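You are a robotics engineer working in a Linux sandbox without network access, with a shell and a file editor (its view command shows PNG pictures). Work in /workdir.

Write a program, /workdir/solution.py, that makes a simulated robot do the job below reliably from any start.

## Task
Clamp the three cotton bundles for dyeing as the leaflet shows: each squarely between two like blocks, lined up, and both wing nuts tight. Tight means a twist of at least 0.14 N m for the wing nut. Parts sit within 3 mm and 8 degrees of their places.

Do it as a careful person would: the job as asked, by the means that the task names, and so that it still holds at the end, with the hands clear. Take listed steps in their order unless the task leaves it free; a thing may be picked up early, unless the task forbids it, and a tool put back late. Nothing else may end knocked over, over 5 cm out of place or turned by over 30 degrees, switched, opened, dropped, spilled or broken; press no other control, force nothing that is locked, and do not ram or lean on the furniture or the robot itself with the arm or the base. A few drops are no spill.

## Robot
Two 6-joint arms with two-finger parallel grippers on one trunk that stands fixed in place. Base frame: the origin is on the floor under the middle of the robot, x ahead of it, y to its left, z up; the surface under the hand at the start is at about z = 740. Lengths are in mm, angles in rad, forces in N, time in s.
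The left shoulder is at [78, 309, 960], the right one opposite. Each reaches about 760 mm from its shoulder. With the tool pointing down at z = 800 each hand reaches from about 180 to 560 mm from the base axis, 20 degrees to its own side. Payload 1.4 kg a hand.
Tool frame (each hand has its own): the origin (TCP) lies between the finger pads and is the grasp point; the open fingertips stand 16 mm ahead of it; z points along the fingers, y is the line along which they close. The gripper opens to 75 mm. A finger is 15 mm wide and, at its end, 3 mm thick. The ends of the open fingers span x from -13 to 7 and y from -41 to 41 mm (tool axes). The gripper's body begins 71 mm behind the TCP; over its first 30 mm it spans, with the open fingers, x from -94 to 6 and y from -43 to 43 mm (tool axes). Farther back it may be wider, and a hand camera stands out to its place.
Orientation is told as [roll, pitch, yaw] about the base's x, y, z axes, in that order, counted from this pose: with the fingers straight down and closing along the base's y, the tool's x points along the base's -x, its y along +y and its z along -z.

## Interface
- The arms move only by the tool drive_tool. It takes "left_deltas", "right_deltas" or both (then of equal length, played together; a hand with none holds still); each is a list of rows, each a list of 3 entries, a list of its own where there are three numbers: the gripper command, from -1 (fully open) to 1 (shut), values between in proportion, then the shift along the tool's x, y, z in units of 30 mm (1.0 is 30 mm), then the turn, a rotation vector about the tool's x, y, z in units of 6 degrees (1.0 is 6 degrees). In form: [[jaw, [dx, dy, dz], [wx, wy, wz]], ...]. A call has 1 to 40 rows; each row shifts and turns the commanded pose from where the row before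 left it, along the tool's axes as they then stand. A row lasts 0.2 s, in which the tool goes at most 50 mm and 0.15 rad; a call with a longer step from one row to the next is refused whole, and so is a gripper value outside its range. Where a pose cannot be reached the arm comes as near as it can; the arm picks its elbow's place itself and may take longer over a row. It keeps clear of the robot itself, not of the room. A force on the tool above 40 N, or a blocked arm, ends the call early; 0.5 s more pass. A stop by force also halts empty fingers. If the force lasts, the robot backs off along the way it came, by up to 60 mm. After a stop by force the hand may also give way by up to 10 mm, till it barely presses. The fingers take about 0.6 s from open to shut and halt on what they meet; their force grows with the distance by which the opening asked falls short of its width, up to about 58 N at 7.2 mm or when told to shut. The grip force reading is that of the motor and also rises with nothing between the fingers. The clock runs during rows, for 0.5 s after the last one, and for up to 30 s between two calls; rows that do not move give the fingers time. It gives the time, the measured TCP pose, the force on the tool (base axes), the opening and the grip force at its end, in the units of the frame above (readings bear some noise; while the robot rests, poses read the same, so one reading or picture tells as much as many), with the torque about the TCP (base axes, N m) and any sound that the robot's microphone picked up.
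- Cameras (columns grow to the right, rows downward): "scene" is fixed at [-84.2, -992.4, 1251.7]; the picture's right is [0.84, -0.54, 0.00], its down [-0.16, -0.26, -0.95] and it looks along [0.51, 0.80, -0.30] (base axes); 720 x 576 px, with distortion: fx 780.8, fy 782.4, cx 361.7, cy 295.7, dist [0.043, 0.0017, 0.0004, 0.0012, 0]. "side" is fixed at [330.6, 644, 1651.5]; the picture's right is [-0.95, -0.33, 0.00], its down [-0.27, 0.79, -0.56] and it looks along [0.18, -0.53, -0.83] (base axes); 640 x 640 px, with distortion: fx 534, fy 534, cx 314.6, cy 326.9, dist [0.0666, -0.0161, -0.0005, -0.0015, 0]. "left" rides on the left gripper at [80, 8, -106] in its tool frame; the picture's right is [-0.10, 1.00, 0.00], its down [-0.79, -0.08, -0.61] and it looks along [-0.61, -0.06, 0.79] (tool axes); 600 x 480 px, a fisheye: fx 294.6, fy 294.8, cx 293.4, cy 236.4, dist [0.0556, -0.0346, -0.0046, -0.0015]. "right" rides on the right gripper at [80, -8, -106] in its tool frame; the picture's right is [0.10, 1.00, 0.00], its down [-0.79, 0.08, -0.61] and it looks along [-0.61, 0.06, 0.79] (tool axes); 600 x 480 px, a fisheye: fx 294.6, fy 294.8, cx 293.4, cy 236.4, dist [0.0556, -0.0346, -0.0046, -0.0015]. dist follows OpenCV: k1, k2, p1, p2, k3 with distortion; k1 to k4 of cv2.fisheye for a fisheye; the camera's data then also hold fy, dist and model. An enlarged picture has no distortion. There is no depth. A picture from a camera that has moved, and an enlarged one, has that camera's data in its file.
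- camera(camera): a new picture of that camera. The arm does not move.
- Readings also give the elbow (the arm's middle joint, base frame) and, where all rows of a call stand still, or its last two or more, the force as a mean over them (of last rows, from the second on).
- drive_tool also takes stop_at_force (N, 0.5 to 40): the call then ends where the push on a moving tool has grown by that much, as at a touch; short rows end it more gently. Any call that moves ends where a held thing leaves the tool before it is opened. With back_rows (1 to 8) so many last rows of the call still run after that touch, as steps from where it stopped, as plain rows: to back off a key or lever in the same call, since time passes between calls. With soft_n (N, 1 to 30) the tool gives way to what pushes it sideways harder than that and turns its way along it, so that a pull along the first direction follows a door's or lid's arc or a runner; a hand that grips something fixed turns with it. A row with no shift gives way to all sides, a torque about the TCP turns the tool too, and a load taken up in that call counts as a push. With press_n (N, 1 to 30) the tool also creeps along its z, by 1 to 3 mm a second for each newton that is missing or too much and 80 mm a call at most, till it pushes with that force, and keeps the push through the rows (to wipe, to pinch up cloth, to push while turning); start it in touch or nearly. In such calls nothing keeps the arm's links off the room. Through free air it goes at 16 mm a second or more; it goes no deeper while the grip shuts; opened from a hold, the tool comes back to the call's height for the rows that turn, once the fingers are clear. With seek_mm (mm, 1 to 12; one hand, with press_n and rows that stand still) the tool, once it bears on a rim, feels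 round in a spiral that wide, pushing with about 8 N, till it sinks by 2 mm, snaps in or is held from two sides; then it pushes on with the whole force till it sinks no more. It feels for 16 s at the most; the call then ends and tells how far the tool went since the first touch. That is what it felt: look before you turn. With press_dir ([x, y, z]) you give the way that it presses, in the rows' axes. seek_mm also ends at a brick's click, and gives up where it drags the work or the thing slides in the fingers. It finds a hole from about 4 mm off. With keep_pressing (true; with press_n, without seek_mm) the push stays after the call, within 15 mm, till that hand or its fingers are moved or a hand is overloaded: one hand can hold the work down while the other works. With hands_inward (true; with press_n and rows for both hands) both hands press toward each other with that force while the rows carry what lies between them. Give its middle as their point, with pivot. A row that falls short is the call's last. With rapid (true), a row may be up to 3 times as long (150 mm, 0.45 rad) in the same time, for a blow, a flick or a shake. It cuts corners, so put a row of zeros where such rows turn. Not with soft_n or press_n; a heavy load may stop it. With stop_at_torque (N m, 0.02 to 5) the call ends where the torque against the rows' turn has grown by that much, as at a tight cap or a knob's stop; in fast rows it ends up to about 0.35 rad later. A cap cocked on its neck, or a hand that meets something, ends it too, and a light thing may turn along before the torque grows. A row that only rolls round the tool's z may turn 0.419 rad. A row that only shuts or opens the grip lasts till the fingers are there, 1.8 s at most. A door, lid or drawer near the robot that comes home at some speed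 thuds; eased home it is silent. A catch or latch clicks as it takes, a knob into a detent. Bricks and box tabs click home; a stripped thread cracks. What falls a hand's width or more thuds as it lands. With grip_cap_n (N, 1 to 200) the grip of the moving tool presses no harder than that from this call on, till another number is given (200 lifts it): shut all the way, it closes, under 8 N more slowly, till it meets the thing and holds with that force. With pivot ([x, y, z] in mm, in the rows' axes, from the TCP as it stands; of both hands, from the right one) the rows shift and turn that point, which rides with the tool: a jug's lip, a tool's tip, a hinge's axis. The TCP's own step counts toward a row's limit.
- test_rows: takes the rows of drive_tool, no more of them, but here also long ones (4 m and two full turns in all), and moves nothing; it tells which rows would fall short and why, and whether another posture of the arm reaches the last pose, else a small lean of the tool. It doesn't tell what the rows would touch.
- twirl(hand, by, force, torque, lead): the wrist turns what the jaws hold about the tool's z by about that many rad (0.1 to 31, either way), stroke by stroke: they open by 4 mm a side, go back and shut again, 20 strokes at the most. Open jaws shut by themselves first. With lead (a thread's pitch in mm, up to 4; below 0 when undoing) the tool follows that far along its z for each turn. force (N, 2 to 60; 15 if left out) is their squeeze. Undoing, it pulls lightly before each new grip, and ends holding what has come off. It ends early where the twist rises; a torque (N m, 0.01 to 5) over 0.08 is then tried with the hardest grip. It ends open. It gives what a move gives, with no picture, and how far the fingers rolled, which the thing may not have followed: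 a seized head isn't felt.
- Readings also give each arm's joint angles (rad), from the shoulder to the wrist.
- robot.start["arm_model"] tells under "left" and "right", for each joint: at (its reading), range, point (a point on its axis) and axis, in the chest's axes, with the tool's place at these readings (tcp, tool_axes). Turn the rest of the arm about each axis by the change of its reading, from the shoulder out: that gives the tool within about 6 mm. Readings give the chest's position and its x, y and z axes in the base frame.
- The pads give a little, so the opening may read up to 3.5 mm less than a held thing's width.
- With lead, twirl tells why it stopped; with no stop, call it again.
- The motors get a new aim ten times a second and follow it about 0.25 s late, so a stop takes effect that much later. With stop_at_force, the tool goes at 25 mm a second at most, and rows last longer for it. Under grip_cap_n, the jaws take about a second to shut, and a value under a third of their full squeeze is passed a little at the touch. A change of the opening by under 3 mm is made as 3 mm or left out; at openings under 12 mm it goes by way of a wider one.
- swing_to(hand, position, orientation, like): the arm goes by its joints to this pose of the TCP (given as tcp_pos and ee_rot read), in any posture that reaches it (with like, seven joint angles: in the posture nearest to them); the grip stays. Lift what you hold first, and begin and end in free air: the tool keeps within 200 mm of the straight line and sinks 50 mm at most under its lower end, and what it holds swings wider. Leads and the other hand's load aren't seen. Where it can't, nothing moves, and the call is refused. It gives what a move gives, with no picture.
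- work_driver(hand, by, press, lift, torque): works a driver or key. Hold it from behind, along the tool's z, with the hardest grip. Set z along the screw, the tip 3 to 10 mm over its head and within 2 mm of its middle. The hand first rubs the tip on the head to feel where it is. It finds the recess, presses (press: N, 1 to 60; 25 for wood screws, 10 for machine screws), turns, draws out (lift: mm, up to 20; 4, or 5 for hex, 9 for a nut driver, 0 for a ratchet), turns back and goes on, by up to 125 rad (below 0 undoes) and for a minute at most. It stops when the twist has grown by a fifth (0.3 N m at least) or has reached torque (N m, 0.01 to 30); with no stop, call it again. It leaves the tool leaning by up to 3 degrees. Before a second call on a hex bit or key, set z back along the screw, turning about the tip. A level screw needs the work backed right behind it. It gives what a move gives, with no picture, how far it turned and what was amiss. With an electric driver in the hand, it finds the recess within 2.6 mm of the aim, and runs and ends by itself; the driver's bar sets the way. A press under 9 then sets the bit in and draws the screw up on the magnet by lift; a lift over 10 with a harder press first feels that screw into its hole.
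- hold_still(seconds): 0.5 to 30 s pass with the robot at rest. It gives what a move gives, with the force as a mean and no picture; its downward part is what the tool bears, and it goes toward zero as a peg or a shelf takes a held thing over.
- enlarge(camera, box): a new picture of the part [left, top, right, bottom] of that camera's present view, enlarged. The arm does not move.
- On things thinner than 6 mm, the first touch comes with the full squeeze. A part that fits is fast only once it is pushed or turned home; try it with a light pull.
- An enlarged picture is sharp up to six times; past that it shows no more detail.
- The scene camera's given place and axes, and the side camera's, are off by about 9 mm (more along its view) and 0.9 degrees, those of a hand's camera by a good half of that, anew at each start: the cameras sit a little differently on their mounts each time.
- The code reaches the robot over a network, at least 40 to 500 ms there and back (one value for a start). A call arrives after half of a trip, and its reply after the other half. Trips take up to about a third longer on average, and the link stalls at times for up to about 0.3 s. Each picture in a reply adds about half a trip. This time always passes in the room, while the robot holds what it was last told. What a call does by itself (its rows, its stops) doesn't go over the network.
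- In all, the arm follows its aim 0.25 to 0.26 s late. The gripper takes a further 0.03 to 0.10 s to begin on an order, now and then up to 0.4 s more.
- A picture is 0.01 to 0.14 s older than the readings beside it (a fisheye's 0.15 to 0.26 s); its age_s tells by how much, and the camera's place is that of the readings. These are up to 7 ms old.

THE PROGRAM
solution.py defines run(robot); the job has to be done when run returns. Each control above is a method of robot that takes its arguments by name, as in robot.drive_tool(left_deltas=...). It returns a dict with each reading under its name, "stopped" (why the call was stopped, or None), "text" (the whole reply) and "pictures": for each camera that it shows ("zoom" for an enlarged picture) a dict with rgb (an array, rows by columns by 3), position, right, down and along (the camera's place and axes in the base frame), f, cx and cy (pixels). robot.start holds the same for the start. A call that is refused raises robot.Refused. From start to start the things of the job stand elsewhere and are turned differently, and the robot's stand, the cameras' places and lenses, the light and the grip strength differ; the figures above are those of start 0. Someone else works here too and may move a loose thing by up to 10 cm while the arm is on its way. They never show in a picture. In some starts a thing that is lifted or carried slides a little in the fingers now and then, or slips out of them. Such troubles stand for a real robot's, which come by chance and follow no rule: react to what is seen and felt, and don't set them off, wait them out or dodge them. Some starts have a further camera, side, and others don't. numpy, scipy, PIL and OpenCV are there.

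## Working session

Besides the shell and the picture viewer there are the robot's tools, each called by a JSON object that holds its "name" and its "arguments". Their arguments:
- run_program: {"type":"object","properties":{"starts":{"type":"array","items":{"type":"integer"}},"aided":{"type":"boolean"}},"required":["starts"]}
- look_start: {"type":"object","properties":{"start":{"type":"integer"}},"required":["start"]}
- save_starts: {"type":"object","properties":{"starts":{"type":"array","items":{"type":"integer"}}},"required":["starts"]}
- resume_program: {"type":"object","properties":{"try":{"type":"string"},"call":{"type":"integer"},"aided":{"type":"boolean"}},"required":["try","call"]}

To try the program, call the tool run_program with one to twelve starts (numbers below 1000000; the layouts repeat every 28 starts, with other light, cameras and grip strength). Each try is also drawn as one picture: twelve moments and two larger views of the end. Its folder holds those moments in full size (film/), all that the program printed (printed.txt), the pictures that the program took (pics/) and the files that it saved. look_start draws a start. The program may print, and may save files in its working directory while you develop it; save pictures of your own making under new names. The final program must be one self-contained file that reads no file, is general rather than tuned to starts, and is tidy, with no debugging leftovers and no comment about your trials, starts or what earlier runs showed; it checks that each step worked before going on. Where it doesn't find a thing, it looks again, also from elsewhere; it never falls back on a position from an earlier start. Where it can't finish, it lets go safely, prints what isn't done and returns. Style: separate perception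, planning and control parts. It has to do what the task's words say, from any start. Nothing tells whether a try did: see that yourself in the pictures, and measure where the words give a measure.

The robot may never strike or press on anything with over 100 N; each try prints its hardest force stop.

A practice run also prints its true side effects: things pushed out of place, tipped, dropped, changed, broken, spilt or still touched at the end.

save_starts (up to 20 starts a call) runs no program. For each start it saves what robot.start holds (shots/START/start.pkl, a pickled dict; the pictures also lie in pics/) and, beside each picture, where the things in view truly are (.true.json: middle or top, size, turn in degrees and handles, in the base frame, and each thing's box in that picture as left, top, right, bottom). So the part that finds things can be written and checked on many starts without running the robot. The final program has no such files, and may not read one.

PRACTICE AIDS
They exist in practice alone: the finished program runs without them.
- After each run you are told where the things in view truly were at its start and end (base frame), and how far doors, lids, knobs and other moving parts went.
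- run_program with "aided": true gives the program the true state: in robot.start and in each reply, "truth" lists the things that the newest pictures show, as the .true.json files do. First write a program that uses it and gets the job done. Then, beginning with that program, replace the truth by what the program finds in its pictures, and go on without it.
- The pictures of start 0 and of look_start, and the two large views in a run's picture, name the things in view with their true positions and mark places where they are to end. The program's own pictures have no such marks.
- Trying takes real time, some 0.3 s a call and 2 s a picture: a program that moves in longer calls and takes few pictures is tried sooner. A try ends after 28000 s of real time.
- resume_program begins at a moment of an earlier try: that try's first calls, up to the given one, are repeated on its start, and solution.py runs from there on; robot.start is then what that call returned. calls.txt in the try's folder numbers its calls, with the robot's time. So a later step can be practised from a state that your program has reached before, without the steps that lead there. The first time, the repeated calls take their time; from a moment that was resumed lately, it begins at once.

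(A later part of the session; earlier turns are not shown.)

{"name": "run_program", "arguments": {"starts": [337,338,339,340,341,342,343,344,345,346,347,348]}}

```text
start 337: the program ran to its end; ended at 1634 s after 812 calls; force stops 0; side effects: none; picture: runs/091_start337/film.png
truly, at the start (base frame, mm): dye clamp base middle [596.0, -214.0, 784.0], turned -74.0 degrees; round resist block middle [405.0, 373.0, 748.0], turned -85.0 degrees; round resist block middle [464.0, 436.0, 748.0], turned -112.0 degrees; folded cotton bundle middle [456.0, -95.0, 750.0], turned -14.0 degrees; square resist block middle [317.0, 445.0, 748.0], turned -75.0 degrees; square resist block middle [479.0, 568.0, 748.0], turned 135.0 degrees; folded cotton bundle middle [441.0, -198.0, 750.0], turned -99.0 degrees; triangle resist block middle [329.0, 545.0, 748.0], turned -87.0 degrees; triangle resist block middle [352.0, 297.0, 748.0], turned -97.0 degrees; folded cotton bundle middle [402.0, -313.0, 750.0], turned -114.0 degrees; clamp bar middle [585.0, 261.0, 746.0], turned 90.0 degrees; wing nut middle [297.0, -98.0, 750.0], turned -144.0 degrees; wing nut middle [358.0, -92.0, 750.0], turned -89.0 degrees
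truly, at the end (base frame, mm): dye clamp base middle [463.0, -178.0, 784.0], turned -80.0 degrees; round resist block middle [449.0, -103.0, 760.0], turned -77.0 degrees; round resist block middle [449.0, -103.0, 796.0], turned 171.0 degrees; folded cotton bundle middle [449.0, -103.0, 778.0], turned 10.0 degrees; square resist block middle [463.0, -178.0, 760.0], turned 100.0 degrees; square resist block middle [463.0, -179.0, 796.0], turned -81.0 degrees; folded cotton bundle middle [463.0, -178.0, 778.0], turned -80.0 degrees; triangle resist block middle [479.0, -252.0, 796.0], turned -80.0 degrees; triangle resist block middle [469.0, -248.0, 760.0], turned 40.0 degrees; folded cotton bundle middle [477.0, -250.0, 778.0], turned -170.0 degrees; clamp bar middle [463.0, -178.0, 810.0], turned 100.0 degrees; wing nut middle [440.0, -50.0, 826.0], turned -174.0 degrees; wing nut middle [486.0, -306.0, 826.0], turned -14.0 degrees; centre medallion middle [405.0, -715.0, 744.0], turned -90.0 degrees; red fabric petal middle [351.0, -815.0, 746.0], turned -88.0 degrees
The three bundles are clamped and both wing nuts are tight.

start 338: the program ran to its end; ended at 1596 s after 710 calls; force stops 0; side effects: none; picture: runs/091_start338/film.png
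truly, at the start (base frame, mm): dye clamp base middle [468.0, 145.0, 784.0], turned 136.0 degrees; round resist block middle [365.0, 339.0, 748.0], turned -174.0 degrees; round resist block middle [571.0, 455.0, 748.0], turned 18.0 degrees; folded cotton bundle middle [523.0, -58.0, 750.0], turned -61.0 degrees; square resist block middle [554.0, 311.0, 748.0], turned -95.0 degrees; square resist block middle [591.0, 520.0, 748.0], turned -85.0 degrees; folded cotton bundle middle [601.0, -213.0, 750.0], turned -115.0 degrees; triangle resist block middle [444.0, 534.0, 748.0], turned -47.0 degrees; triangle resist block middle [471.0, 381.0, 748.0], turned 76.0 degrees; folded cotton bundle middle [470.0, -299.0, 750.0], turned -88.0 degrees; clamp bar middle [687.0, 72.0, 746.0], turned -72.0 degrees; wing nut middle [392.0, -53.0, 750.0], turned -131.0 degrees; wing nut middle [456.0, -185.0, 750.0], turned -92.0 degrees
truly, at the end (base frame, mm): dye clamp base middle [403.0, 131.0, 784.0], turned 99.0 degrees; round resist block middle [414.0, 56.0, 796.0], turned 118.0 degrees; round resist block middle [415.0, 56.0, 760.0], turned -61.0 degrees; folded cotton bundle middle [415.0, 55.0, 778.0], turned 9.0 degrees; square resist block middle [403.0, 131.0, 760.0], turned -81.0 degrees; square resist block middle [403.0, 130.0, 796.0], turned -81.0 degrees; folded cotton bundle middle [391.0, 206.0, 778.0], turned -171.0 degrees; triangle resist block middle [398.0, 201.0, 796.0], turned -141.0 degrees; triangle resist block middle [397.0, 213.0, 760.0], turned -21.0 degrees; folded cotton bundle middle [402.0, 130.0, 778.0], turned -81.0 degrees; clamp bar middle [403.0, 130.0, 810.0], turned -81.0 degrees; wing nut middle [382.0, 259.0, 826.0], turned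 -17.0 degrees; wing nut middle [424.0, 2.0, 826.0], turned -57.0 degrees; centre medallion middle [455.0, -715.0, 744.0], turned -90.0 degrees; red fabric petal middle [401.0, -815.0, 746.0], turned -88.0 degrees
The three bundles are clamped and both wing nuts are tight.

start 339: the program ran to its end; ended at 1505 s after 761 calls; force stops 0; side effects: none; picture: runs/091_start339/film.png
truly, at the start (base frame, mm): dye clamp base middle [483.0, 265.0, 784.0], turned 120.0 degrees; round resist block middle [430.0, 481.0, 748.0], turned -86.0 degrees; round resist block middle [520.0, 542.0, 748.0], turned -115.0 degrees; folded cotton bundle middle [557.0, 15.0, 750.0], turned -104.0 degrees; square resist block middle [456.0, 571.0, 748.0], turned -98.0 degrees; square resist block middle [526.0, 675.0, 748.0], turned -146.0 degrees; folded cotton bundle middle [591.0, -83.0, 750.0], turned 104.0 degrees; triangle resist block middle [387.0, 614.0, 748.0], turned -104.0 degrees; triangle resist block middle [508.0, 474.0, 748.0], turned -66.0 degrees; folded cotton bundle middle [548.0, -223.0, 750.0], turned -66.0 degrees; clamp bar middle [688.0, 353.0, 746.0], turned -107.0 degrees; wing nut middle [519.0, -59.0, 750.0], turned 75.0 degrees; wing nut middle [470.0, 38.0, 750.0], turned 20.0 degrees
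truly, at the end (base frame, mm): dye clamp base middle [437.0, 267.0, 784.0], turned 103.0 degrees; round resist block middle [454.0, 194.0, 760.0], turned 163.0 degrees; round resist block middle [454.0, 193.0, 796.0], turned -169.0 degrees; folded cotton bundle middle [455.0, 193.0, 778.0], turned -167.0 degrees; square resist block middle [437.0, 267.0, 760.0], turned -77.0 degrees; square resist block middle [437.0, 268.0, 796.0], turned -167.0 degrees; folded cotton bundle middle [420.0, 342.0, 778.0], turned 12.0 degrees; triangle resist block middle [427.0, 338.0, 796.0], turned -138.0 degrees; triangle resist block middle [427.0, 338.0, 760.0], turned -138.0 degrees; folded cotton bundle middle [436.0, 267.0, 778.0], turned 103.0 degrees; clamp bar middle [436.0, 267.0, 810.0], turned 103.0 degrees; wing nut middle [407.0, 394.0, 826.0], turned 93.0 degrees; wing nut middle [466.0, 141.0, 826.0], turned 146.0 degrees; centre medallion middle [455.0, -615.0, 744.0], turned -90.0 degrees; red fabric petal middle [401.0, -715.0, 746.0], turned -88.0 degrees; blue fabric petal middle [506.0, -716.0, 746.0], turned -79.0 degrees
The three bundles are clamped and both wing nuts are tight.

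start 340: the program ran to its end; ended at 1619 s after 855 calls; force stops 0; side effects: none; picture: runs/091_start340/film.png
truly, at the start (base frame, mm): dye clamp base middle [475.0, 152.0, 784.0], turned -74.0 degrees; round resist block middle [421.0, 408.0, 748.0], turned -65.0 degrees; round resist block middle [487.0, 374.0, 748.0], turned -110.0 degrees; folded cotton bundle middle [708.0, 17.0, 750.0], turned -122.0 degrees; square resist block middle [398.0, 480.0, 748.0], turned 69.0 degrees; square resist block middle [574.0, 513.0, 748.0], turned -88.0 degrees; folded cotton bundle middle [612.0, -104.0, 750.0], turned -14.0 degrees; triangle resist block middle [470.0, 595.0, 748.0], turned -88.0 degrees; triangle resist block middle [623.0, 329.0, 748.0], turned -105.0 degrees; folded cotton bundle middle [557.0, -210.0, 750.0], turned -127.0 degrees; clamp bar middle [701.0, 370.0, 746.0], turned 86.0 degrees; wing nut middle [418.0, -95.0, 750.0], turned -155.0 degrees; wing nut middle [467.0, -147.0, 750.0], turned -55.0 degrees
truly, at the end (base frame, mm): dye clamp base middle [437.0, 169.0, 784.0], turned -89.0 degrees; round resist block middle [437.0, 246.0, 796.0], turned -87.0 degrees; round resist block middle [437.0, 246.0, 760.0], turned 170.0 degrees; folded cotton bundle middle [439.0, 94.0, 778.0], turned -179.0 degrees; square resist block middle [437.0, 169.0, 760.0], turned 1.0 degrees; square resist block middle [437.0, 170.0, 796.0], turned -89.0 degrees; folded cotton bundle middle [438.0, 170.0, 778.0], turned -89.0 degrees; triangle resist block middle [431.0, 89.0, 760.0], turned 151.0 degrees; triangle resist block middle [440.0, 94.0, 796.0], turned -89.0 degrees; folded cotton bundle middle [437.0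, 246.0, 778.0], turned -180.0 degrees; clamp bar middle [438.0, 170.0, 810.0], turned -89.0 degrees; wing nut middle [436.0, 299.0, 826.0], turned -86.0 degrees; wing nut middle [439.0, 39.0, 826.0], turned -41.0 degrees; centre medallion middle [505.0, -665.0, 744.0], turned -90.0 degrees; red fabric petal middle [451.0, -765.0, 746.0], turned -88.0 degrees
The three bundles are clamped and both wing nuts are tight.

start 341: the program ran to its end; ended at 1415 s after 706 calls; force stops 0; side effects: none; picture: runs/091_start341/film.png
truly, at the start (base frame, mm): dye clamp base middle [361.0, 117.0, 784.0], turned -116.0 degrees; round resist block middle [311.0, 328.0, 748.0], turned -59.0 degrees; round resist block middle [478.0, 478.0, 748.0], turned -82.0 degrees; folded cotton bundle middle [477.0, -81.0, 750.0], turned -86.0 degrees; square resist block middle [288.0, 395.0, 748.0], turned -84.0 degrees; square resist block middle [401.0, 486.0, 748.0], turned -80.0 degrees; folded cotton bundle middle [392.0, -142.0, 750.0], turned -109.0 degrees; triangle resist block middle [323.0, 502.0, 748.0], turned 93.0 degrees; triangle resist block middle [374.0, 329.0, 748.0], turned -84.0 degrees; folded cotton bundle middle [535.0, -304.0, 750.0], turned -95.0 degrees; clamp bar middle [531.0, 146.0, 746.0], turned 99.0 degrees; wing nut middle [324.0, -123.0, 750.0], turned -108.0 degrees; wing nut middle [415.0, -236.0, 750.0], turned -37.0 degrees
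truly, at the end (base frame, mm): dye clamp base middle [373.0, 106.0, 784.0], turned -121.0 degrees; round resist block middle [412.0, 172.0, 760.0], turned -164.0 degrees; round resist block middle [412.0, 172.0, 796.0], turned -122.0 degrees; folded cotton bundle middle [335.0, 40.0, 778.0], turned -31.0 degrees; square resist block middle [374.0, 106.0, 796.0], turned 149.0 degrees; square resist block middle [374.0, 106.0, 760.0], turned -121.0 degrees; folded cotton bundle middle [412.0, 171.0, 778.0], turned -31.0 degrees; triangle resist block middle [331.0, 48.0, 796.0], turned -1.0 degrees; triangle resist block middle [326.0, 39.0, 760.0], turned 119.0 degrees; folded cotton bundle middle [374.0, 105.0, 778.0], turned -30.0 degrees; clamp bar middle [374.0, 106.0, 810.0], turned 59.0 degrees; wing nut middle [440.0, 218.0, 826.0], turned -118.0 degrees; wing nut middle [307.0, -6.0, 826.0], turned 40.0 degrees; centre medallion middle [355.0, -715.0, 744.0], turned -90.0 degrees; red fabric petal middle [301.0, -815.0, 746.0], turned -88.0 degrees
The three bundles are clamped and both wing nuts are tight.

start 342: the program ran to its end; ended at 1637 s after 649 calls; force stops 0; side effects: none; picture: runs/091_start342/film.png
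truly, at the start (base frame, mm): dye clamp base middle [486.0, 227.0, 784.0], turned 79.0 degrees; round resist block middle [303.0, 360.0, 748.0], turned -53.0 degrees; round resist block middle [366.0, 436.0, 748.0], turned -92.0 degrees; folded cotton bundle middle [336.0, 2.0, 750.0], turned -107.0 degrees; square resist block middle [452.0, 499.0, 748.0], turned -50.0 degrees; square resist block middle [544.0, 612.0, 748.0], turned -80.0 degrees; folded cotton bundle middle [559.0, -117.0, 750.0], turned -111.0 degrees; triangle resist block middle [321.0, 546.0, 748.0], turned -53.0 degrees; triangle resist block middle [446.0, 425.0, 748.0], turned -85.0 degrees; folded cotton bundle middle [520.0, -247.0, 750.0], turned -68.0 degrees; clamp bar middle [618.0, 165.0, 746.0], turned 99.0 degrees; wing nut middle [346.0, -82.0, 750.0], turned -138.0 degrees; wing nut middle [388.0, -159.0, 750.0], turned -77.0 degrees
truly, at the end (base frame, mm): dye clamp base middle [492.0, 248.0, 784.0], turned 75.0 degrees; round resist block middle [472.0, 175.0, 796.0], turned -90.0 degrees; round resist block middle [473.0, 175.0, 760.0], turned -69.0 degrees; folded cotton bundle middle [472.0, 175.0, 778.0], turned 165.0 degrees; square resist block middle [492.0, 248.0, 760.0], turned -105.0 degrees; square resist block middle [492.0, 247.0, 796.0], turned -105.0 degrees; folded cotton bundle middle [511.0, 321.0, 778.0], turned -15.0 degrees; triangle resist block middle [519.0, 325.0, 796.0], turned -45.0 degrees; triangle resist block middle [520.0, 324.0, 760.0], turned -45.0 degrees; folded cotton bundle middle [491.0, 248.0, 778.0], turned -105.0 degrees; clamp bar middle [492.0, 249.0, 810.0], turned 75.0 degrees; wing nut middle [459.0, 123.0, 826.0],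 turned -79.0 degrees; wing nut middle [526.0, 374.0, 826.0], turned -5.0 degrees; centre medallion middle [405.0, -665.0, 744.0], turned -90.0 degrees; red fabric petal middle [351.0, -765.0, 746.0], turned -88.0 degrees; blue fabric petal middle [456.0, -766.0, 746.0], turned -79.0 degrees
The three bundles are clamped and both wing nuts are tight.

start 343: the program ran to its end; ended at 1457 s after 809 calls; force stops 0; side effects: none; picture: runs/091_start343/film.png
truly, at the start (base frame, mm): dye clamp base middle [445.0, 219.0, 784.0], turned 77.0 degrees; round resist block middle [299.0, 427.0, 748.0], turned -97.0 degrees; round resist block middle [449.0, 488.0, 748.0], turned -133.0 degrees; folded cotton bundle middle [539.0, -17.0, 750.0], turned -28.0 degrees; square resist block middle [270.0, 492.0, 748.0], turned -49.0 degrees; square resist block middle [501.0, 591.0, 748.0], turned 49.0 degrees; folded cotton bundle middle [450.0, -48.0, 750.0], turned -62.0 degrees; triangle resist block middle [421.0, 618.0, 748.0], turned -56.0 degrees; triangle resist block middle [364.0, 425.0, 748.0], turned -73.0 degrees; folded cotton bundle middle [438.0, -232.0, 750.0], turned -90.0 degrees; clamp bar middle [581.0, 341.0, 746.0], turned -93.0 degrees; wing nut middle [369.0, -64.0, 750.0], turned -64.0 degrees; wing nut middle [319.0, -66.0, 750.0], turned -71.0 degrees
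truly, at the end (base frame, mm): dye clamp base middle [449.0, 230.0, 784.0], turned 73.0 degrees; round resist block middle [426.0, 157.0, 796.0], turned -162.0 degrees; round resist block middle [427.0, 157.0, 760.0], turned -117.0 degrees; folded cotton bundle middle [449.0, 230.0, 778.0], turned -17.0 degrees; square resist block middle [448.0, 230.0, 796.0], turned -106.0 degrees; square resist block middle [448.0, 229.0, 760.0], turned -17.0 degrees; folded cotton bundle middle [427.0, 157.0, 778.0], turned -107.0 degrees; triangle resist block middle [479.0, 306.0, 760.0], turned -47.0 degrees; triangle resist block middle [479.0, 306.0, 796.0], turned -47.0 degrees; folded cotton bundle middle [471.0, 302.0, 778.0], turned 163.0 degrees; clamp bar middle [450.0, 231.0, 810.0], turned -107.0 degrees; wing nut middle [486.0, 354.0, 826.0], turned -67.0 degrees; wing nut middle [411.0, 105.0, 826.0], turned -139.0 degrees; centre medallion middle [355.0, -665.0, 744.0], turned -90.0 degrees; red fabric petal middle [301.0, -765.0, 746.0], turned -88.0 degrees; blue fabric petal middle [406.0, -766.0, 746.0], turned -79.0 degrees
The three bundles are clamped and both wing nuts are tight.

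start 344: the program ran to its end; ended at 1505 s after 747 calls; force stops 0; side effects: none; picture: runs/091_start344/film.png
truly, at the start (base frame, mm): dye clamp base middle [391.0, 47.0, 784.0], turned -71.0 degrees; round resist block middle [382.0, 247.0, 748.0], turned 77.0 degrees; round resist block middle [549.0, 430.0, 748.0], turned -90.0 degrees; folded cotton bundle middle [451.0, -162.0, 750.0], turned -161.0 degrees; square resist block middle [408.0, 369.0, 748.0], turned 99.0 degrees; square resist block middle [432.0, 499.0, 748.0], turned -68.0 degrees; folded cotton bundle middle [532.0, -241.0, 750.0], turned -103.0 degrees; triangle resist block middle [336.0, 387.0, 748.0], turned 84.0 degrees; triangle resist block middle [501.0, 247.0, 748.0], turned -49.0 degrees; folded cotton bundle middle [446.0, -374.0, 750.0], turned -69.0 degrees; clamp bar middle [586.0, -15.0, 746.0], turned 85.0 degrees; wing nut middle [340.0, -193.0, 750.0], turned -141.0 degrees; wing nut middle [436.0, -297.0, 750.0], turned -6.0 degrees
truly, at the end (base frame, mm): dye clamp base middle [337.0, 45.0, 784.0], turned -98.0 degrees; round resist block middle [347.0, 119.0, 796.0], turned 54.0 degrees; round resist block middle [346.0, 120.0, 760.0], turned 169.0 degrees; folded cotton bundle middle [347.0, 120.0, 778.0], turned -98.0 degrees; square resist block middle [337.0, 44.0, 760.0], turned 82.0 degrees; square resist block middle [336.0, 44.0, 796.0], turned -99.0 degrees; folded cotton bundle middle [337.0, 44.0, 778.0], turned -7.0 degrees; triangle resist block middle [320.0, -25.0, 796.0], turned 22.0 degrees; triangle resist block middle [329.0, -31.0, 760.0], turned -98.0 degrees; folded cotton bundle middle [328.0, -31.0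, 778.0], turned -7.0 degrees; clamp bar middle [337.0, 45.0, 810.0], turned 83.0 degrees; wing nut middle [354.0, 173.0, 826.0], turned -44.0 degrees; wing nut middle [319.0, -84.0, 826.0], turned -22.0 degrees; centre medallion middle [405.0, -765.0, 744.0], turned -90.0 degrees
The three bundles are clamped and both wing nuts are tight.

start 345: the program ran to its end; ended at 1599 s after 704 calls; force stops 0; side effects: none; picture: runs/091_start345/film.png
truly, at the start (base frame, mm): dye clamp base middle [384.0, 201.0, 784.0], turned 53.0 degrees; round resist block middle [352.0, 422.0, 748.0], turned -126.0 degrees; round resist block middle [492.0, 451.0, 748.0], turned -138.0 degrees; folded cotton bundle middle [440.0, -50.0, 750.0], turned 139.0 degrees; square resist block middle [336.0, 491.0, 748.0], turned -49.0 degrees; square resist block middle [418.0, 604.0, 748.0], turned 114.0 degrees; folded cotton bundle middle [529.0, -31.0, 750.0], turned 41.0 degrees; triangle resist block middle [258.0, 567.0, 748.0], turned -71.0 degrees; triangle resist block middle [419.0, 416.0, 748.0], turned -177.0 degrees; folded cotton bundle middle [536.0, -197.0, 750.0], turned 27.0 degrees; clamp bar middle [570.0, 184.0, 746.0], turned -78.0 degrees; wing nut middle [279.0, -34.0, 750.0], turned -114.0 degrees; wing nut middle [341.0, -63.0, 750.0], turned -85.0 degrees
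truly, at the end (base frame, mm): dye clamp base middle [391.0, 206.0, 784.0], turned 50.0 degrees; round resist block middle [342.0, 147.0, 796.0], turned -171.0 degrees; round resist block middle [342.0, 147.0, 760.0], turned -131.0 degrees; folded cotton bundle middle [343.0, 147.0, 778.0], turned -130.0 degrees; square resist block middle [391.0, 205.0, 760.0], turned -130.0 degrees; square resist block middle [390.0, 205.0, 796.0], turned 50.0 degrees; folded cotton bundle middle [390.0, 205.0, 778.0], turned 50.0 degrees; triangle resist block middle [448.0, 262.0, 760.0], turned -70.0 degrees; triangle resist block middle [441.0, 254.0, 796.0], turned 170.0 degrees; folded cotton bundle middle [439.0, 263.0, 778.0], turned 50.0 degrees; clamp bar middle [392.0, 205.0, 810.0], turned 50.0 degrees; wing nut middle [474.0, 305.0, 826.0], turned -3.0 degrees; wing nut middle [307.0, 106.0, 826.0], turned 57.0 degrees; centre medallion middle [355.0, -665.0, 744.0], turned -90.0 degrees; red fabric petal middle [301.0, -765.0, 746.0], turned -88.0 degrees; blue fabric petal middle [406.0, -766.0, 746.0], turned -79.0 degrees
The three bundles are clamped and both wing nuts are tight.

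start 346: the program ran to its end; ended at 1670 s after 760 calls; force stops 0; side effects: none; picture: runs/091_start346/film.png
truly, at the start (base frame, mm): dye clamp base middle [456.0, 288.0, 784.0], turned 136.0 degrees; round resist block middle [439.0, 466.0, 748.0], turned 171.0 degrees; round resist block middle [632.0, 566.0, 748.0], turned -55.0 degrees; folded cotton bundle middle [513.0, 8.0, 750.0], turned -91.0 degrees; square resist block middle [434.0, 554.0, 748.0], turned -80.0 degrees; square resist block middle [566.0, 652.0, 748.0], turned -119.0 degrees; folded cotton bundle middle [601.0, -49.0, 750.0], turned -118.0 degrees; triangle resist block middle [522.0, 540.0, 748.0], turned -85.0 degrees; triangle resist block middle [547.0, 462.0, 748.0], turned -94.0 degrees; folded cotton bundle middle [420.0, -217.0, 750.0], turned 93.0 degrees; clamp bar middle [662.0, 233.0, 746.0], turned -91.0 degrees; wing nut middle [384.0, 70.0, 750.0], turned 154.0 degrees; wing nut middle [420.0, -79.0, 750.0], turned -73.0 degrees
truly, at the end (base frame, mm): dye clamp base middle [425.0, 263.0, 784.0], turned 112.0 degrees; round resist block middle [454.0, 193.0, 760.0], turned 72.0 degrees; round resist block middle [453.0, 192.0, 796.0], turned -88.0 degrees; folded cotton bundle middle [454.0, 192.0, 778.0], turned -158.0 degrees; square resist block middle [425.0, 262.0, 760.0], turned -68.0 degrees; square resist block middle [425.0, 261.0, 796.0], turned -158.0 degrees; folded cotton bundle middle [396.0, 333.0, 778.0], turned -158.0 degrees; triangle resist block middle [404.0, 330.0, 760.0], turned -128.0 degrees; triangle resist block middle [404.0, 330.0, 796.0], turned -128.0 degrees; folded cotton bundle middle [425.0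, 263.0, 778.0], turned -68.0 degrees; clamp bar middle [425.0, 263.0, 810.0], turned -68.0 degrees; wing nut middle [377.0, 383.0, 826.0], turned -95.0 degrees; wing nut middle [474.0, 142.0, 826.0], turned -31.0 degrees; centre medallion middle [455.0, -615.0, 744.0], turned -90.0 degrees; red fabric petal middle [401.0, -715.0, 746.0], turned -88.0 degrees; blue fabric petal middle [506.0, -716.0, 746.0], turned -79.0 degrees
The three bundles are clamped and both wing nuts are tight.

start 347: the program ran to its end; ended at 1524 s after 704 calls; force stops 0; side effects: none; picture: runs/091_start347/film.png
truly, at the start (base frame, mm): dye clamp base middle [358.0, 109.0, 784.0], turned -22.0 degrees; round resist block middle [305.0, 344.0, 748.0], turned -114.0 degrees; round resist block middle [502.0, 472.0, 748.0], turned 134.0 degrees; folded cotton bundle middle [461.0, -37.0, 750.0], turned -70.0 degrees; square resist block middle [318.0, 488.0, 748.0], turned -67.0 degrees; square resist block middle [414.0, 598.0, 748.0], turned -84.0 degrees; folded cotton bundle middle [441.0, -164.0, 750.0], turned -125.0 degrees; triangle resist block middle [289.0, 558.0, 748.0], turned -27.0 degrees; triangle resist block middle [426.0, 452.0, 748.0], turned -94.0 degrees; folded cotton bundle middle [529.0, -280.0, 750.0], turned 150.0 degrees; clamp bar middle [565.0, 252.0, 746.0], turned -83.0 degrees; wing nut middle [390.0, -69.0, 750.0], turned -92.0 degrees; wing nut middle [330.0, -44.0, 750.0], turned 37.0 degrees
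truly, at the end (base frame, mm): dye clamp base middle [412.0, 183.0, 784.0], turned -83.0 degrees; round resist block middle [403.0, 259.0, 796.0], turned -108.0 degrees; round resist block middle [402.0, 259.0, 760.0], turned 50.0 degrees; folded cotton bundle middle [403.0, 260.0, 778.0], turned -173.0 degrees; square resist block middle [413.0, 183.0, 796.0], turned -173.0 degrees; square resist block middle [412.0, 183.0, 760.0], turned -83.0 degrees; folded cotton bundle middle [413.0, 183.0, 778.0], turned -83.0 degrees; triangle resist block middle [417.0, 102.0, 796.0], turned 157.0 degrees; triangle resist block middle [416.0, 101.0, 760.0], turned 157.0 degrees; folded cotton bundle middle [422.0, 108.0, 778.0], turned -83.0 degrees; clamp bar middle [413.0, 184.0, 810.0], turned -83.0 degrees; wing nut middle [396.0, 312.0, 826.0], turned -82.0 degrees; wing nut middle [428.0, 54.0, 826.0], turned 71.0 degrees; centre medallion middle [355.0, -665.0, 744.0], turned -90.0 degrees; red fabric petal middle [301.0, -765.0, 746.0], turned -88.0 degrees; blue fabric petal middle [406.0, -766.0, 746.0], turned -79.0 degrees
The three bundles are clamped and both wing nuts are tight.

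start 348: the program ran to its end; ended at 1528 s after 790 calls; force stops 0; side effects: none; picture: runs/091_start348/film.png
truly, at the start (base frame, mm): dye clamp base middle [563.0, 129.0, 784.0], turned 87.0 degrees; round resist block middle [259.0, 314.0, 748.0], turned -4.0 degrees; round resist block middle [340.0, 320.0, 748.0], turned -132.0 degrees; folded cotton bundle middle [549.0, -119.0, 750.0], turned 25.0 degrees; square resist block middle [402.0, 387.0, 748.0], turned -92.0 degrees; square resist block middle [499.0, 467.0, 748.0], turned -94.0 degrees; folded cotton bundle middle [406.0, -173.0, 750.0], turned -115.0 degrees; triangle resist block middle [343.0, 473.0, 748.0], turned -63.0 degrees; triangle resist block middle [480.0, 328.0, 748.0], turned -100.0 degrees; folded cotton bundle middle [308.0, -356.0, 750.0], turned 87.0 degrees; clamp bar middle [321.0, 126.0, 746.0], turned 100.0 degrees; wing nut middle [393.0, -96.0, 750.0], turned -96.0 degrees; wing nut middle [278.0, -186.0, 750.0], turned -69.0 degrees
truly, at the end (base frame, mm): dye clamp base middle [476.0, 191.0, 784.0], turned 68.0 degrees; round resist block middle [448.0, 121.0, 796.0], turned -95.0 degrees; round resist block middle [448.0, 120.0, 760.0], turned -110.0 degrees; folded cotton bundle middle [503.0, 260.0, 778.0], turned -112.0 degrees; square resist block middle [475.0, 191.0, 760.0], turned -112.0 degrees; square resist block middle [476.0, 190.0, 796.0], turned -112.0 degrees; folded cotton bundle middle [475.0, 191.0, 778.0], turned -111.0 degrees; triangle resist block middle [511.0, 265.0, 796.0], turned -51.0 degrees; triangle resist block middle [512.0, 264.0, 760.0], turned -52.0 degrees; folded cotton bundle middle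 [448.0, 120.0, 778.0], turned 158.0 degrees; clamp bar middle [476.0, 192.0, 810.0], turned 68.0 degrees; wing nut middle [427.0, 70.0, 826.0], turned -116.0 degrees; wing nut middle [524.0, 312.0, 826.0], turned -68.0 degrees; centre medallion middle [355.0, -765.0, 744.0], turned -90.0 degrees
The three bundles are clamped and both wing nuts are tight.
```

```bash
cd /workdir; cat dev/verify.py; ls runs/091_start337; cat runs/091_start337/printed.txt | head
```

```text
"""verify.py FILE : lines 'start | base x y yaw | r x y z yaw ; s ... ; t ... ; b ... ; B(bar) ... ; n ...'"""
import sys, numpy as np
D=np.pi/180
for l in open(sys.argv[1]):
    if not l.strip(): continue
    st,base,rest=l.split('|'); bx,by,byaw=map(float,base.split())
    P=[(p.split()[0],*map(float,p.split()[1:])) for p in rest.split(';')]
    def rel(k,x,y,yaw,a):
        if k=='t': x,y=x-6.25*np.cos((yaw+90)*D),y-6.25*np.sin((yaw+90)*D)
        c,s=np.cos(a*D),np.sin(a*D); return np.array([c*(x-bx)+s*(y-by),-s*(x-bx)+c*(y-by)])
    r=[p for p in P if p[0]=='r'][0]
    a=byaw if rel('r',r[1],r[2],0,byaw)[0]<0 else byaw+180
    # the rounded base yaw is refined by the two nuts, which stand on its studs
    N=sorted([rel('n',p[1],p[2],0,a) for p in P if p[0]=='n'],key=lambda v:v[0]); d=N[1]-N[0]
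    a+=np.clip(np.arctan2(d[1],d[0])/D,-.5,.5)
    out=[];worst=0;wy=0
    for k,x,y,z,yaw in P:
        v=rel(k,x,y,yaw,a)
        goal={'r':(-76,0),'s':(0,0),'t':(76,-4),'B':(0,0),'b':(76*round(v[0]/76),0),'n':(130*np.sign(v[0]),0)}[k]
        sym={'r':0,'s':90,'t':120,'B':180,'b':90,'n':0}[k]
        e=np.hypot(*(v-goal)); dy=abs((yaw-a+sym/2)%sym-sym/2) if sym else 0
        zok=z in {'r':(760,796),'s':(760,796),'t':(760,796),'b':(778,),'B':(810,),'n':(826,)}[k]
        worst=max(worst,e);wy=max(wy,dy); out.append('%s%s%.1f%s'%(k,'^' if z==796 else '',e,'' if zok else ' Z!'))
    print(st.strip(),len(P),'parts worst %.1f mm %.1f deg'%(worst,wy),' '.join(out))
calls.txt
film
film.png
pics
printed.txt
solution.py
The three bundles are clamped and both wing nuts are tight.
```

View /workdir/runs/091_start348/film.png

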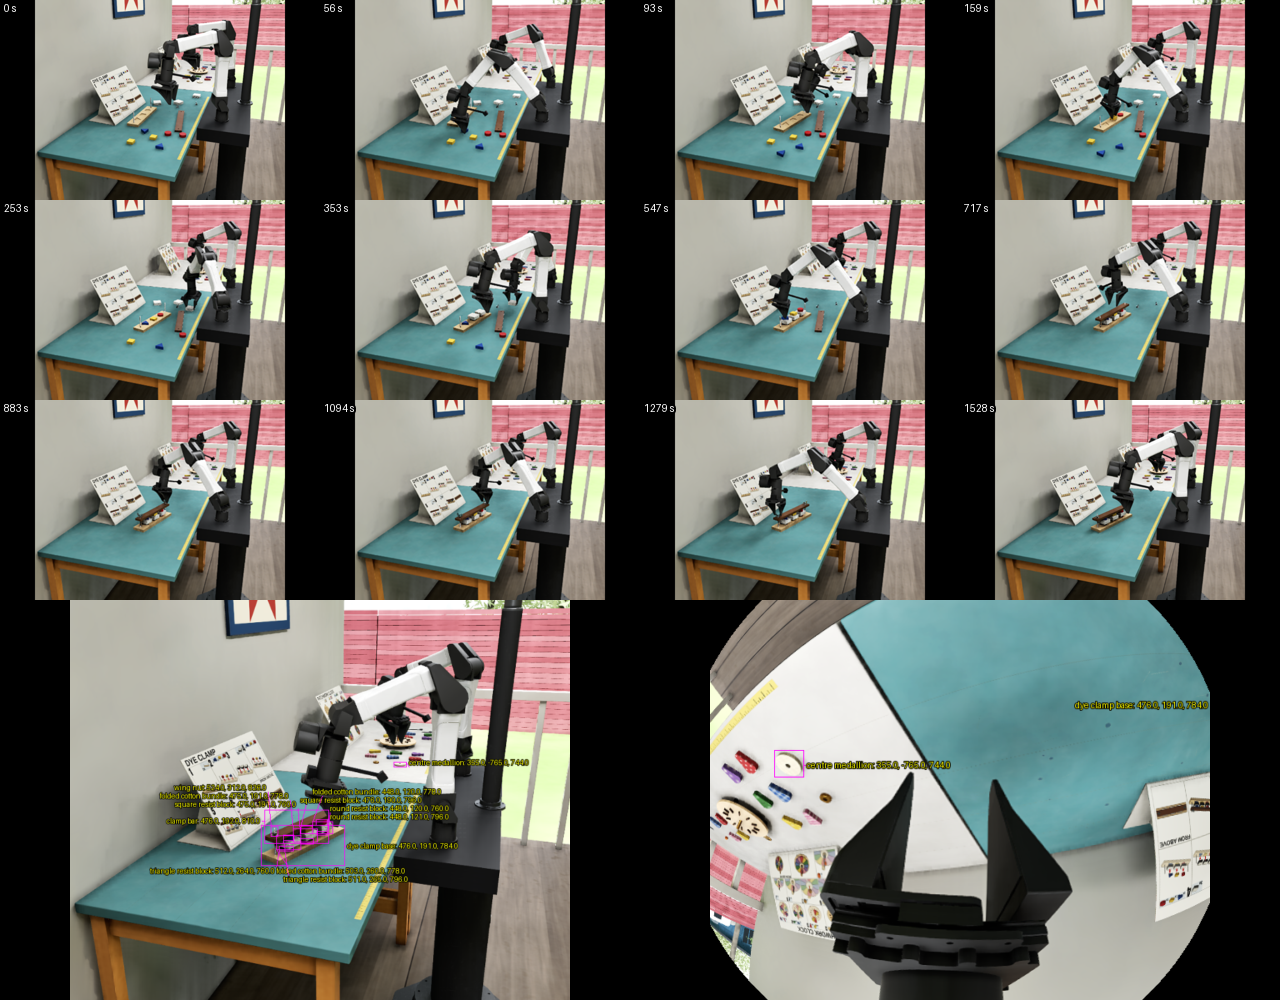

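```bash
cd /workdir; cat > dev/end091.txt <<'E'
337|463 -178 -80|r 449 -103 760 -77;r 449 -103 796 171;b 449 -103 778 10;s 463 -178 760 100;s 463 -179 796 -81;b 463 -178 778 -80;t 479 -252 796 -80;t 469 -248 760 40;b 477 -250 778 -170;B 463 -178 810 100;n 440 -50 826 0;n 486 -306 826 0
338|403 131 99|r 414 56 796 0;r 415 56 760 0;b 415 55 778 9;s 403 131 760 -81;s 403 130 796 -81;b 391 206 778 -171;t 398 201 796 -141;t 397 213 760 -21;b 402 130 778 -81;B 403 130 810 -81;n 382 259 826 0;n 424 2 826 0
339|437 267 103|r 454 194 760 0;r 454 193 796 0;b 455 193 778 -167;s 437 267 760 -77;s 437 268 796 -167;b 420 342 778 12;t 427 338 796 -138;t 427 338 760 -138;b 436 267 778 103;B 436 267 810 103;n 407 394 826 0;n 466 141 826 0
340|437 169 -89|r 437 246 796 0;r 437 246 760 0;b 439 94 778 -179;s 437 169 760 1;s 437 170 796 -89;b 438 170 778 -89;t 431 89 760 151;t 440 94 796 -89;b 437 246 778 -180;B 438 170 810 -89;n 436 299 826 0;n 439 39 826 0
341|373 106 -121|r 412 172 760 0;r 412 172 796 0;b 335 40 778 -31;s 374 106 796 149;s 374 106 760 -121;b 412 171 778 -31;t 331 48 796 -1;t 326 39 760 119;b 374 105 778 -30;B 374 106 810 59;n 440 218 826 0;n 307 -6 826 0
342|492 248 75|r 472 175 796 0;r 473 175 760 0;b 472 175 778 165;s 492 248 760 -105;s 492 247 796 -105;b 511 321 778 -15;t 519 325 796 -45;t 520 324 760 -45;b 491 248 778 -105;B 492 249 810 75;n 459 123 826 0;n 526 374 826 0
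343|449 230 73|r 426 157 796 0;r 427 157 760 0;b 449 230 778 -17;s 448 230 796 -106;s 448 229 760 -17;b 427 157 778 -107;t 479 306 760 -47;t 479 306 796 -47;b 471 302 778 163;B 450 231 810 -107;n 486 354 826 0;n 411 105 826 0
344|337 45 -98|r 347 119 796 0;r 346 120 760 0;b 347 120 778 -98;s 337 44 760 82;s 336 44 796 -99;b 337 44 778 -7;t 320 -25 796 22;t 329 -31 760 -98;b 328 -31 778 -7;B 337 45 810 83;n 354 173 826 0;n 319 -84 826 0
345|391 206 50|r 342 147 796 0;r 342 147 760 0;b 343 147 778 -130;s 391 205 760 -130;s 390 205 796 50;b 390 205 778 50;t 448 262 760 -70;t 441 254 796 170;b 439 263 778 50;B 392 205 810 50;n 474 305 826 0;n 307 106 826 0
346|425 263 112|r 454 193 760 0;r 453 192 796 0;b 454 192 778 -158;s 425 262 760 -68;s 425 261 796 -158;b 396 333 778 -158;t 404 330 760 -128;t 404 330 796 -128;b 425 263 778 -68;B 425 263 810 -68;n 377 383 826 0;n 474 142 826 0
347|412 183 -83|r 403 259 796 0;r 402 259 760 0;b 403 260 778 -173;s 413 183 796 -173;s 412 183 760 -83;b 413 183 778 -83;t 417 102 796 157;t 416 101 760 157;b 422 108 778 -83;B 413 184 810 -83;n 396 312 826 0;n 428 54 826 0
348|476 191 68|r 448 121 796 0;r 448 120 760 0;b 503 260 778 -112;s 475 191 760 -112;s 476 190 796 -112;b 475 191 778 -111;t 511 265 796 -51;t 512 264 760 -52;b 448 120 778 158;B 476 192 810 68;n 427 70 826 0;n 524 312 826 0
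E
python dev/verify.py dev/end091.txt; cmp solution.py runs/091_start348/solution.py && echo same; head -5 runs/091_start348/calls.txt; tail -5 runs/091_start348/calls.txt; grep -il -E "thud|crack|left the tool|leaves" runs/091_start3*/calls.txt
```

```text
337 12 parts worst 2.9 mm 1.2 deg r0.6 r^0.6 b0.6 s0.0 s^1.0 b0.0 t^0.5 t0.9 b2.9 B0.0 n0.0 n0.0
338 12 parts worst 1.4 mm 0.3 deg r^1.3 r0.3 b1.0 s0.0 s^1.0 b0.3 t^1.0 t0.5 b1.4 B1.0 n0.3 n0.7
339 12 parts worst 1.1 mm 1.1 deg r1.0 r^0.3 b0.7 s0.0 s^1.0 b1.0 t^1.1 t1.1 b1.0 B1.0 n0.6 n0.8
340 12 parts worst 1.5 mm 0.7 deg r^1.3 r1.3 b1.5 s0.0 s^1.0 b1.4 t1.5 t^0.9 b1.3 B1.4 n0.5 n0.5
341 12 parts worst 1.4 mm 0.7 deg r0.7 r^0.7 b1.0 s^1.0 s1.0 b0.4 t^1.0 t1.0 b1.4 B1.0 n0.7 n0.4
342 12 parts worst 1.0 mm 0.1 deg r^0.6 r0.7 b0.6 s0.0 s^1.0 b0.7 t^0.9 t0.8 b1.0 B1.0 n0.8 n0.6
343 12 parts worst 1.4 mm 0.8 deg r^1.1 r0.2 b0.0 s^1.0 s1.4 b0.2 t0.3 t^0.3 b0.8 B1.4 n0.7 n0.7
344 12 parts worst 1.4 mm 1.2 deg r^1.3 r1.3 b0.4 s1.0 s^1.4 b1.0 t^1.1 t0.4 b1.4 B0.0 n1.0 n0.5
345 12 parts worst 2.0 mm 0.0 deg r^0.8 r0.8 b1.2 s1.0 s^1.4 b1.4 t2.0 t^1.7 b1.5 B1.4 n0.8 n0.6
346 12 parts worst 2.0 mm 0.1 deg r0.8 r^0.6 b0.8 s1.0 s^2.0 b0.8 t1.7 t^1.7 b0.0 B0.0 n0.8 n0.6
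347 12 parts worst 2.2 mm 0.1 deg r^0.7 r0.9 b1.6 s^1.0 s0.0 b1.0 t^2.2 t1.1 b0.8 B1.4 n0.0 n0.0
348 12 parts worst 2.1 mm 0.8 deg r^0.6 r0.5 b2.0 s1.0 s^1.0 b1.0 t^2.1 t0.9 b0.5 B1.0 n0.7 n0.5
same
1 0.1 s enlarge
2 0.8 s camera
3 5.4 s enlarge
4 6.0 s camera
5 8.5 s enlarge
786 1519.5 s drive_tool
787 1519.6 s camera
788 1521.5 s enlarge
789 1526.2 s drive_tool
790 1527.8 s drive_tool
```

```bash
cd /workdir; cat dev/pics.py; ls runs/091_start337/pics | wc -l; ls runs/091_start337/pics | head -8; ls runs/091_start337/pics | tail -30; ls runs/091_start337/film; tail -22 runs/091_start337/calls.txt
```

```text
"""pics.py RUN call... -> m.png"""
from fitview import *
run=folder(sys.argv[1]); ims=[]
for c in map(int,sys.argv[2:]):
    im=picture(run,c)['rgb'].copy(); im=cv2.resize(im,(600,int(600*im.shape[0]/im.shape[1]))); cv2.putText(im,'c%d'%c,(4,22),0,.7,(255,0,0),2); ims.append(im)
mont(ims,cols=min(3,len(ims)),w=600 if len(ims)<7 else 480)
608
000_left.json
000_left.png
000_right.json
000_right.png
000_scene.json
000_scene.png
000_side.json
000_side.png
804_zoom.json
804_zoom.png
806_zoom.json
806_zoom.png
826_zoom.json
826_zoom.png
828_zoom.json
828_zoom.png
849_zoom.json
849_zoom.png
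851_zoom.json
851_zoom.png
855_zoom.json
855_zoom.png
857_zoom.json
857_zoom.png
859_zoom.json
859_zoom.png
864_right.json
864_right.png
865_zoom.json
865_zoom.png
867_right.json
867_right.png
868_zoom.json
868_zoom.png
870_right.json
870_right.png
871_zoom.json
871_zoom.png
00_0s.png
01_47s.png
02_102s.png
03_156s.png
04_259s.png
05_366s.png
06_566s.png
07_787s.png
08_976s.png
09_1145s.png
10_1422s.png
11_1634s.png
791 1595.6 s drive_tool
792 1597.6 s drive_tool
793 1599.2 s drive_tool
794 1599.3 s enlarge
795 1602.1 s drive_tool
796 1602.2 s enlarge
797 1605.2 s drive_tool
798 1605.3 s enlarge
799 1608.3 s drive_tool
800 1609.7 s drive_tool
801 1611.5 s drive_tool
802 1615.6 s drive_tool
803 1615.7 s camera
804 1617.6 s enlarge
805 1620.9 s drive_tool
806 1621.0 s camera
807 1622.8 s enlarge
808 1626.2 s drive_tool
809 1626.3 s camera
810 1628.2 s enlarge
811 1630.3 s drive_tool
812 1634.2 s drive_tool
```

View /workdir/runs/091_start337/film.png

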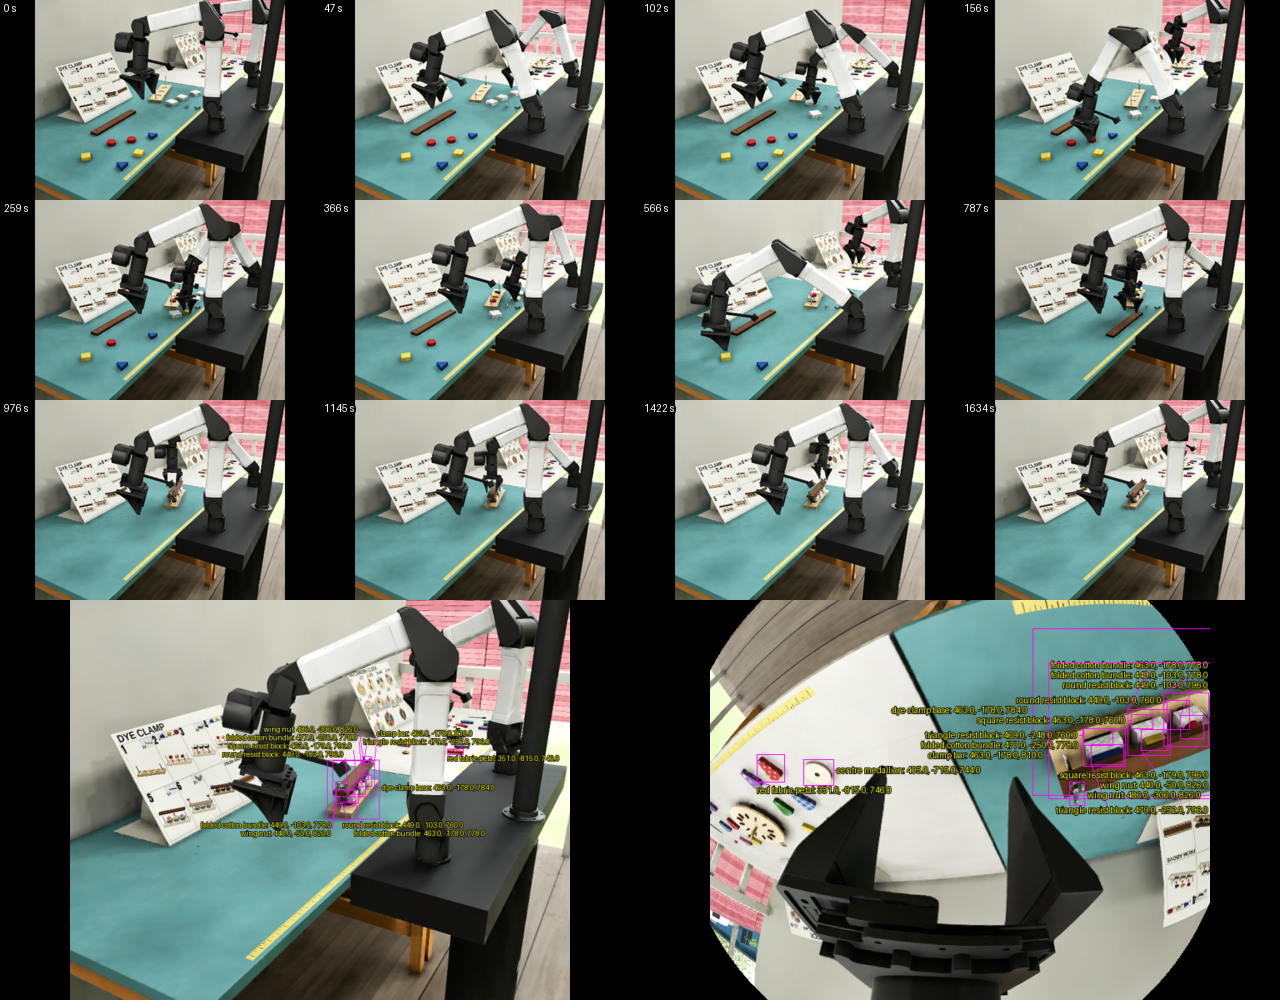

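```bash
cd /workdir/runs/091_start337/pics; python - <<'E'
import glob, cv2, numpy as np, json, os
fs=sorted(glob.glob('*_zoom.png'), key=lambda f:int(f.split('_')[0]))
print(len(fs))
sel=[f for f in fs if 170<int(f.split('_')[0])<560]
print(len(sel))
sel=sel[::max(1,len(sel)//60)][:70]
ims=[]
for f in sel:
    im=cv2.resize(cv2.imread(f),(150,150)); cv2.putText(im,f.split('_')[0],(2,14),0,.5,(0,0,255),2); ims.append(im)
while len(ims)%10: ims.append(np.zeros_like(ims[0]))
cv2.imwrite('/workdir/m.png',np.vstack([np.hstack(ims[i:i+10]) for i in range(0,len(ims),10)]))
E
```

```text
183
93
```

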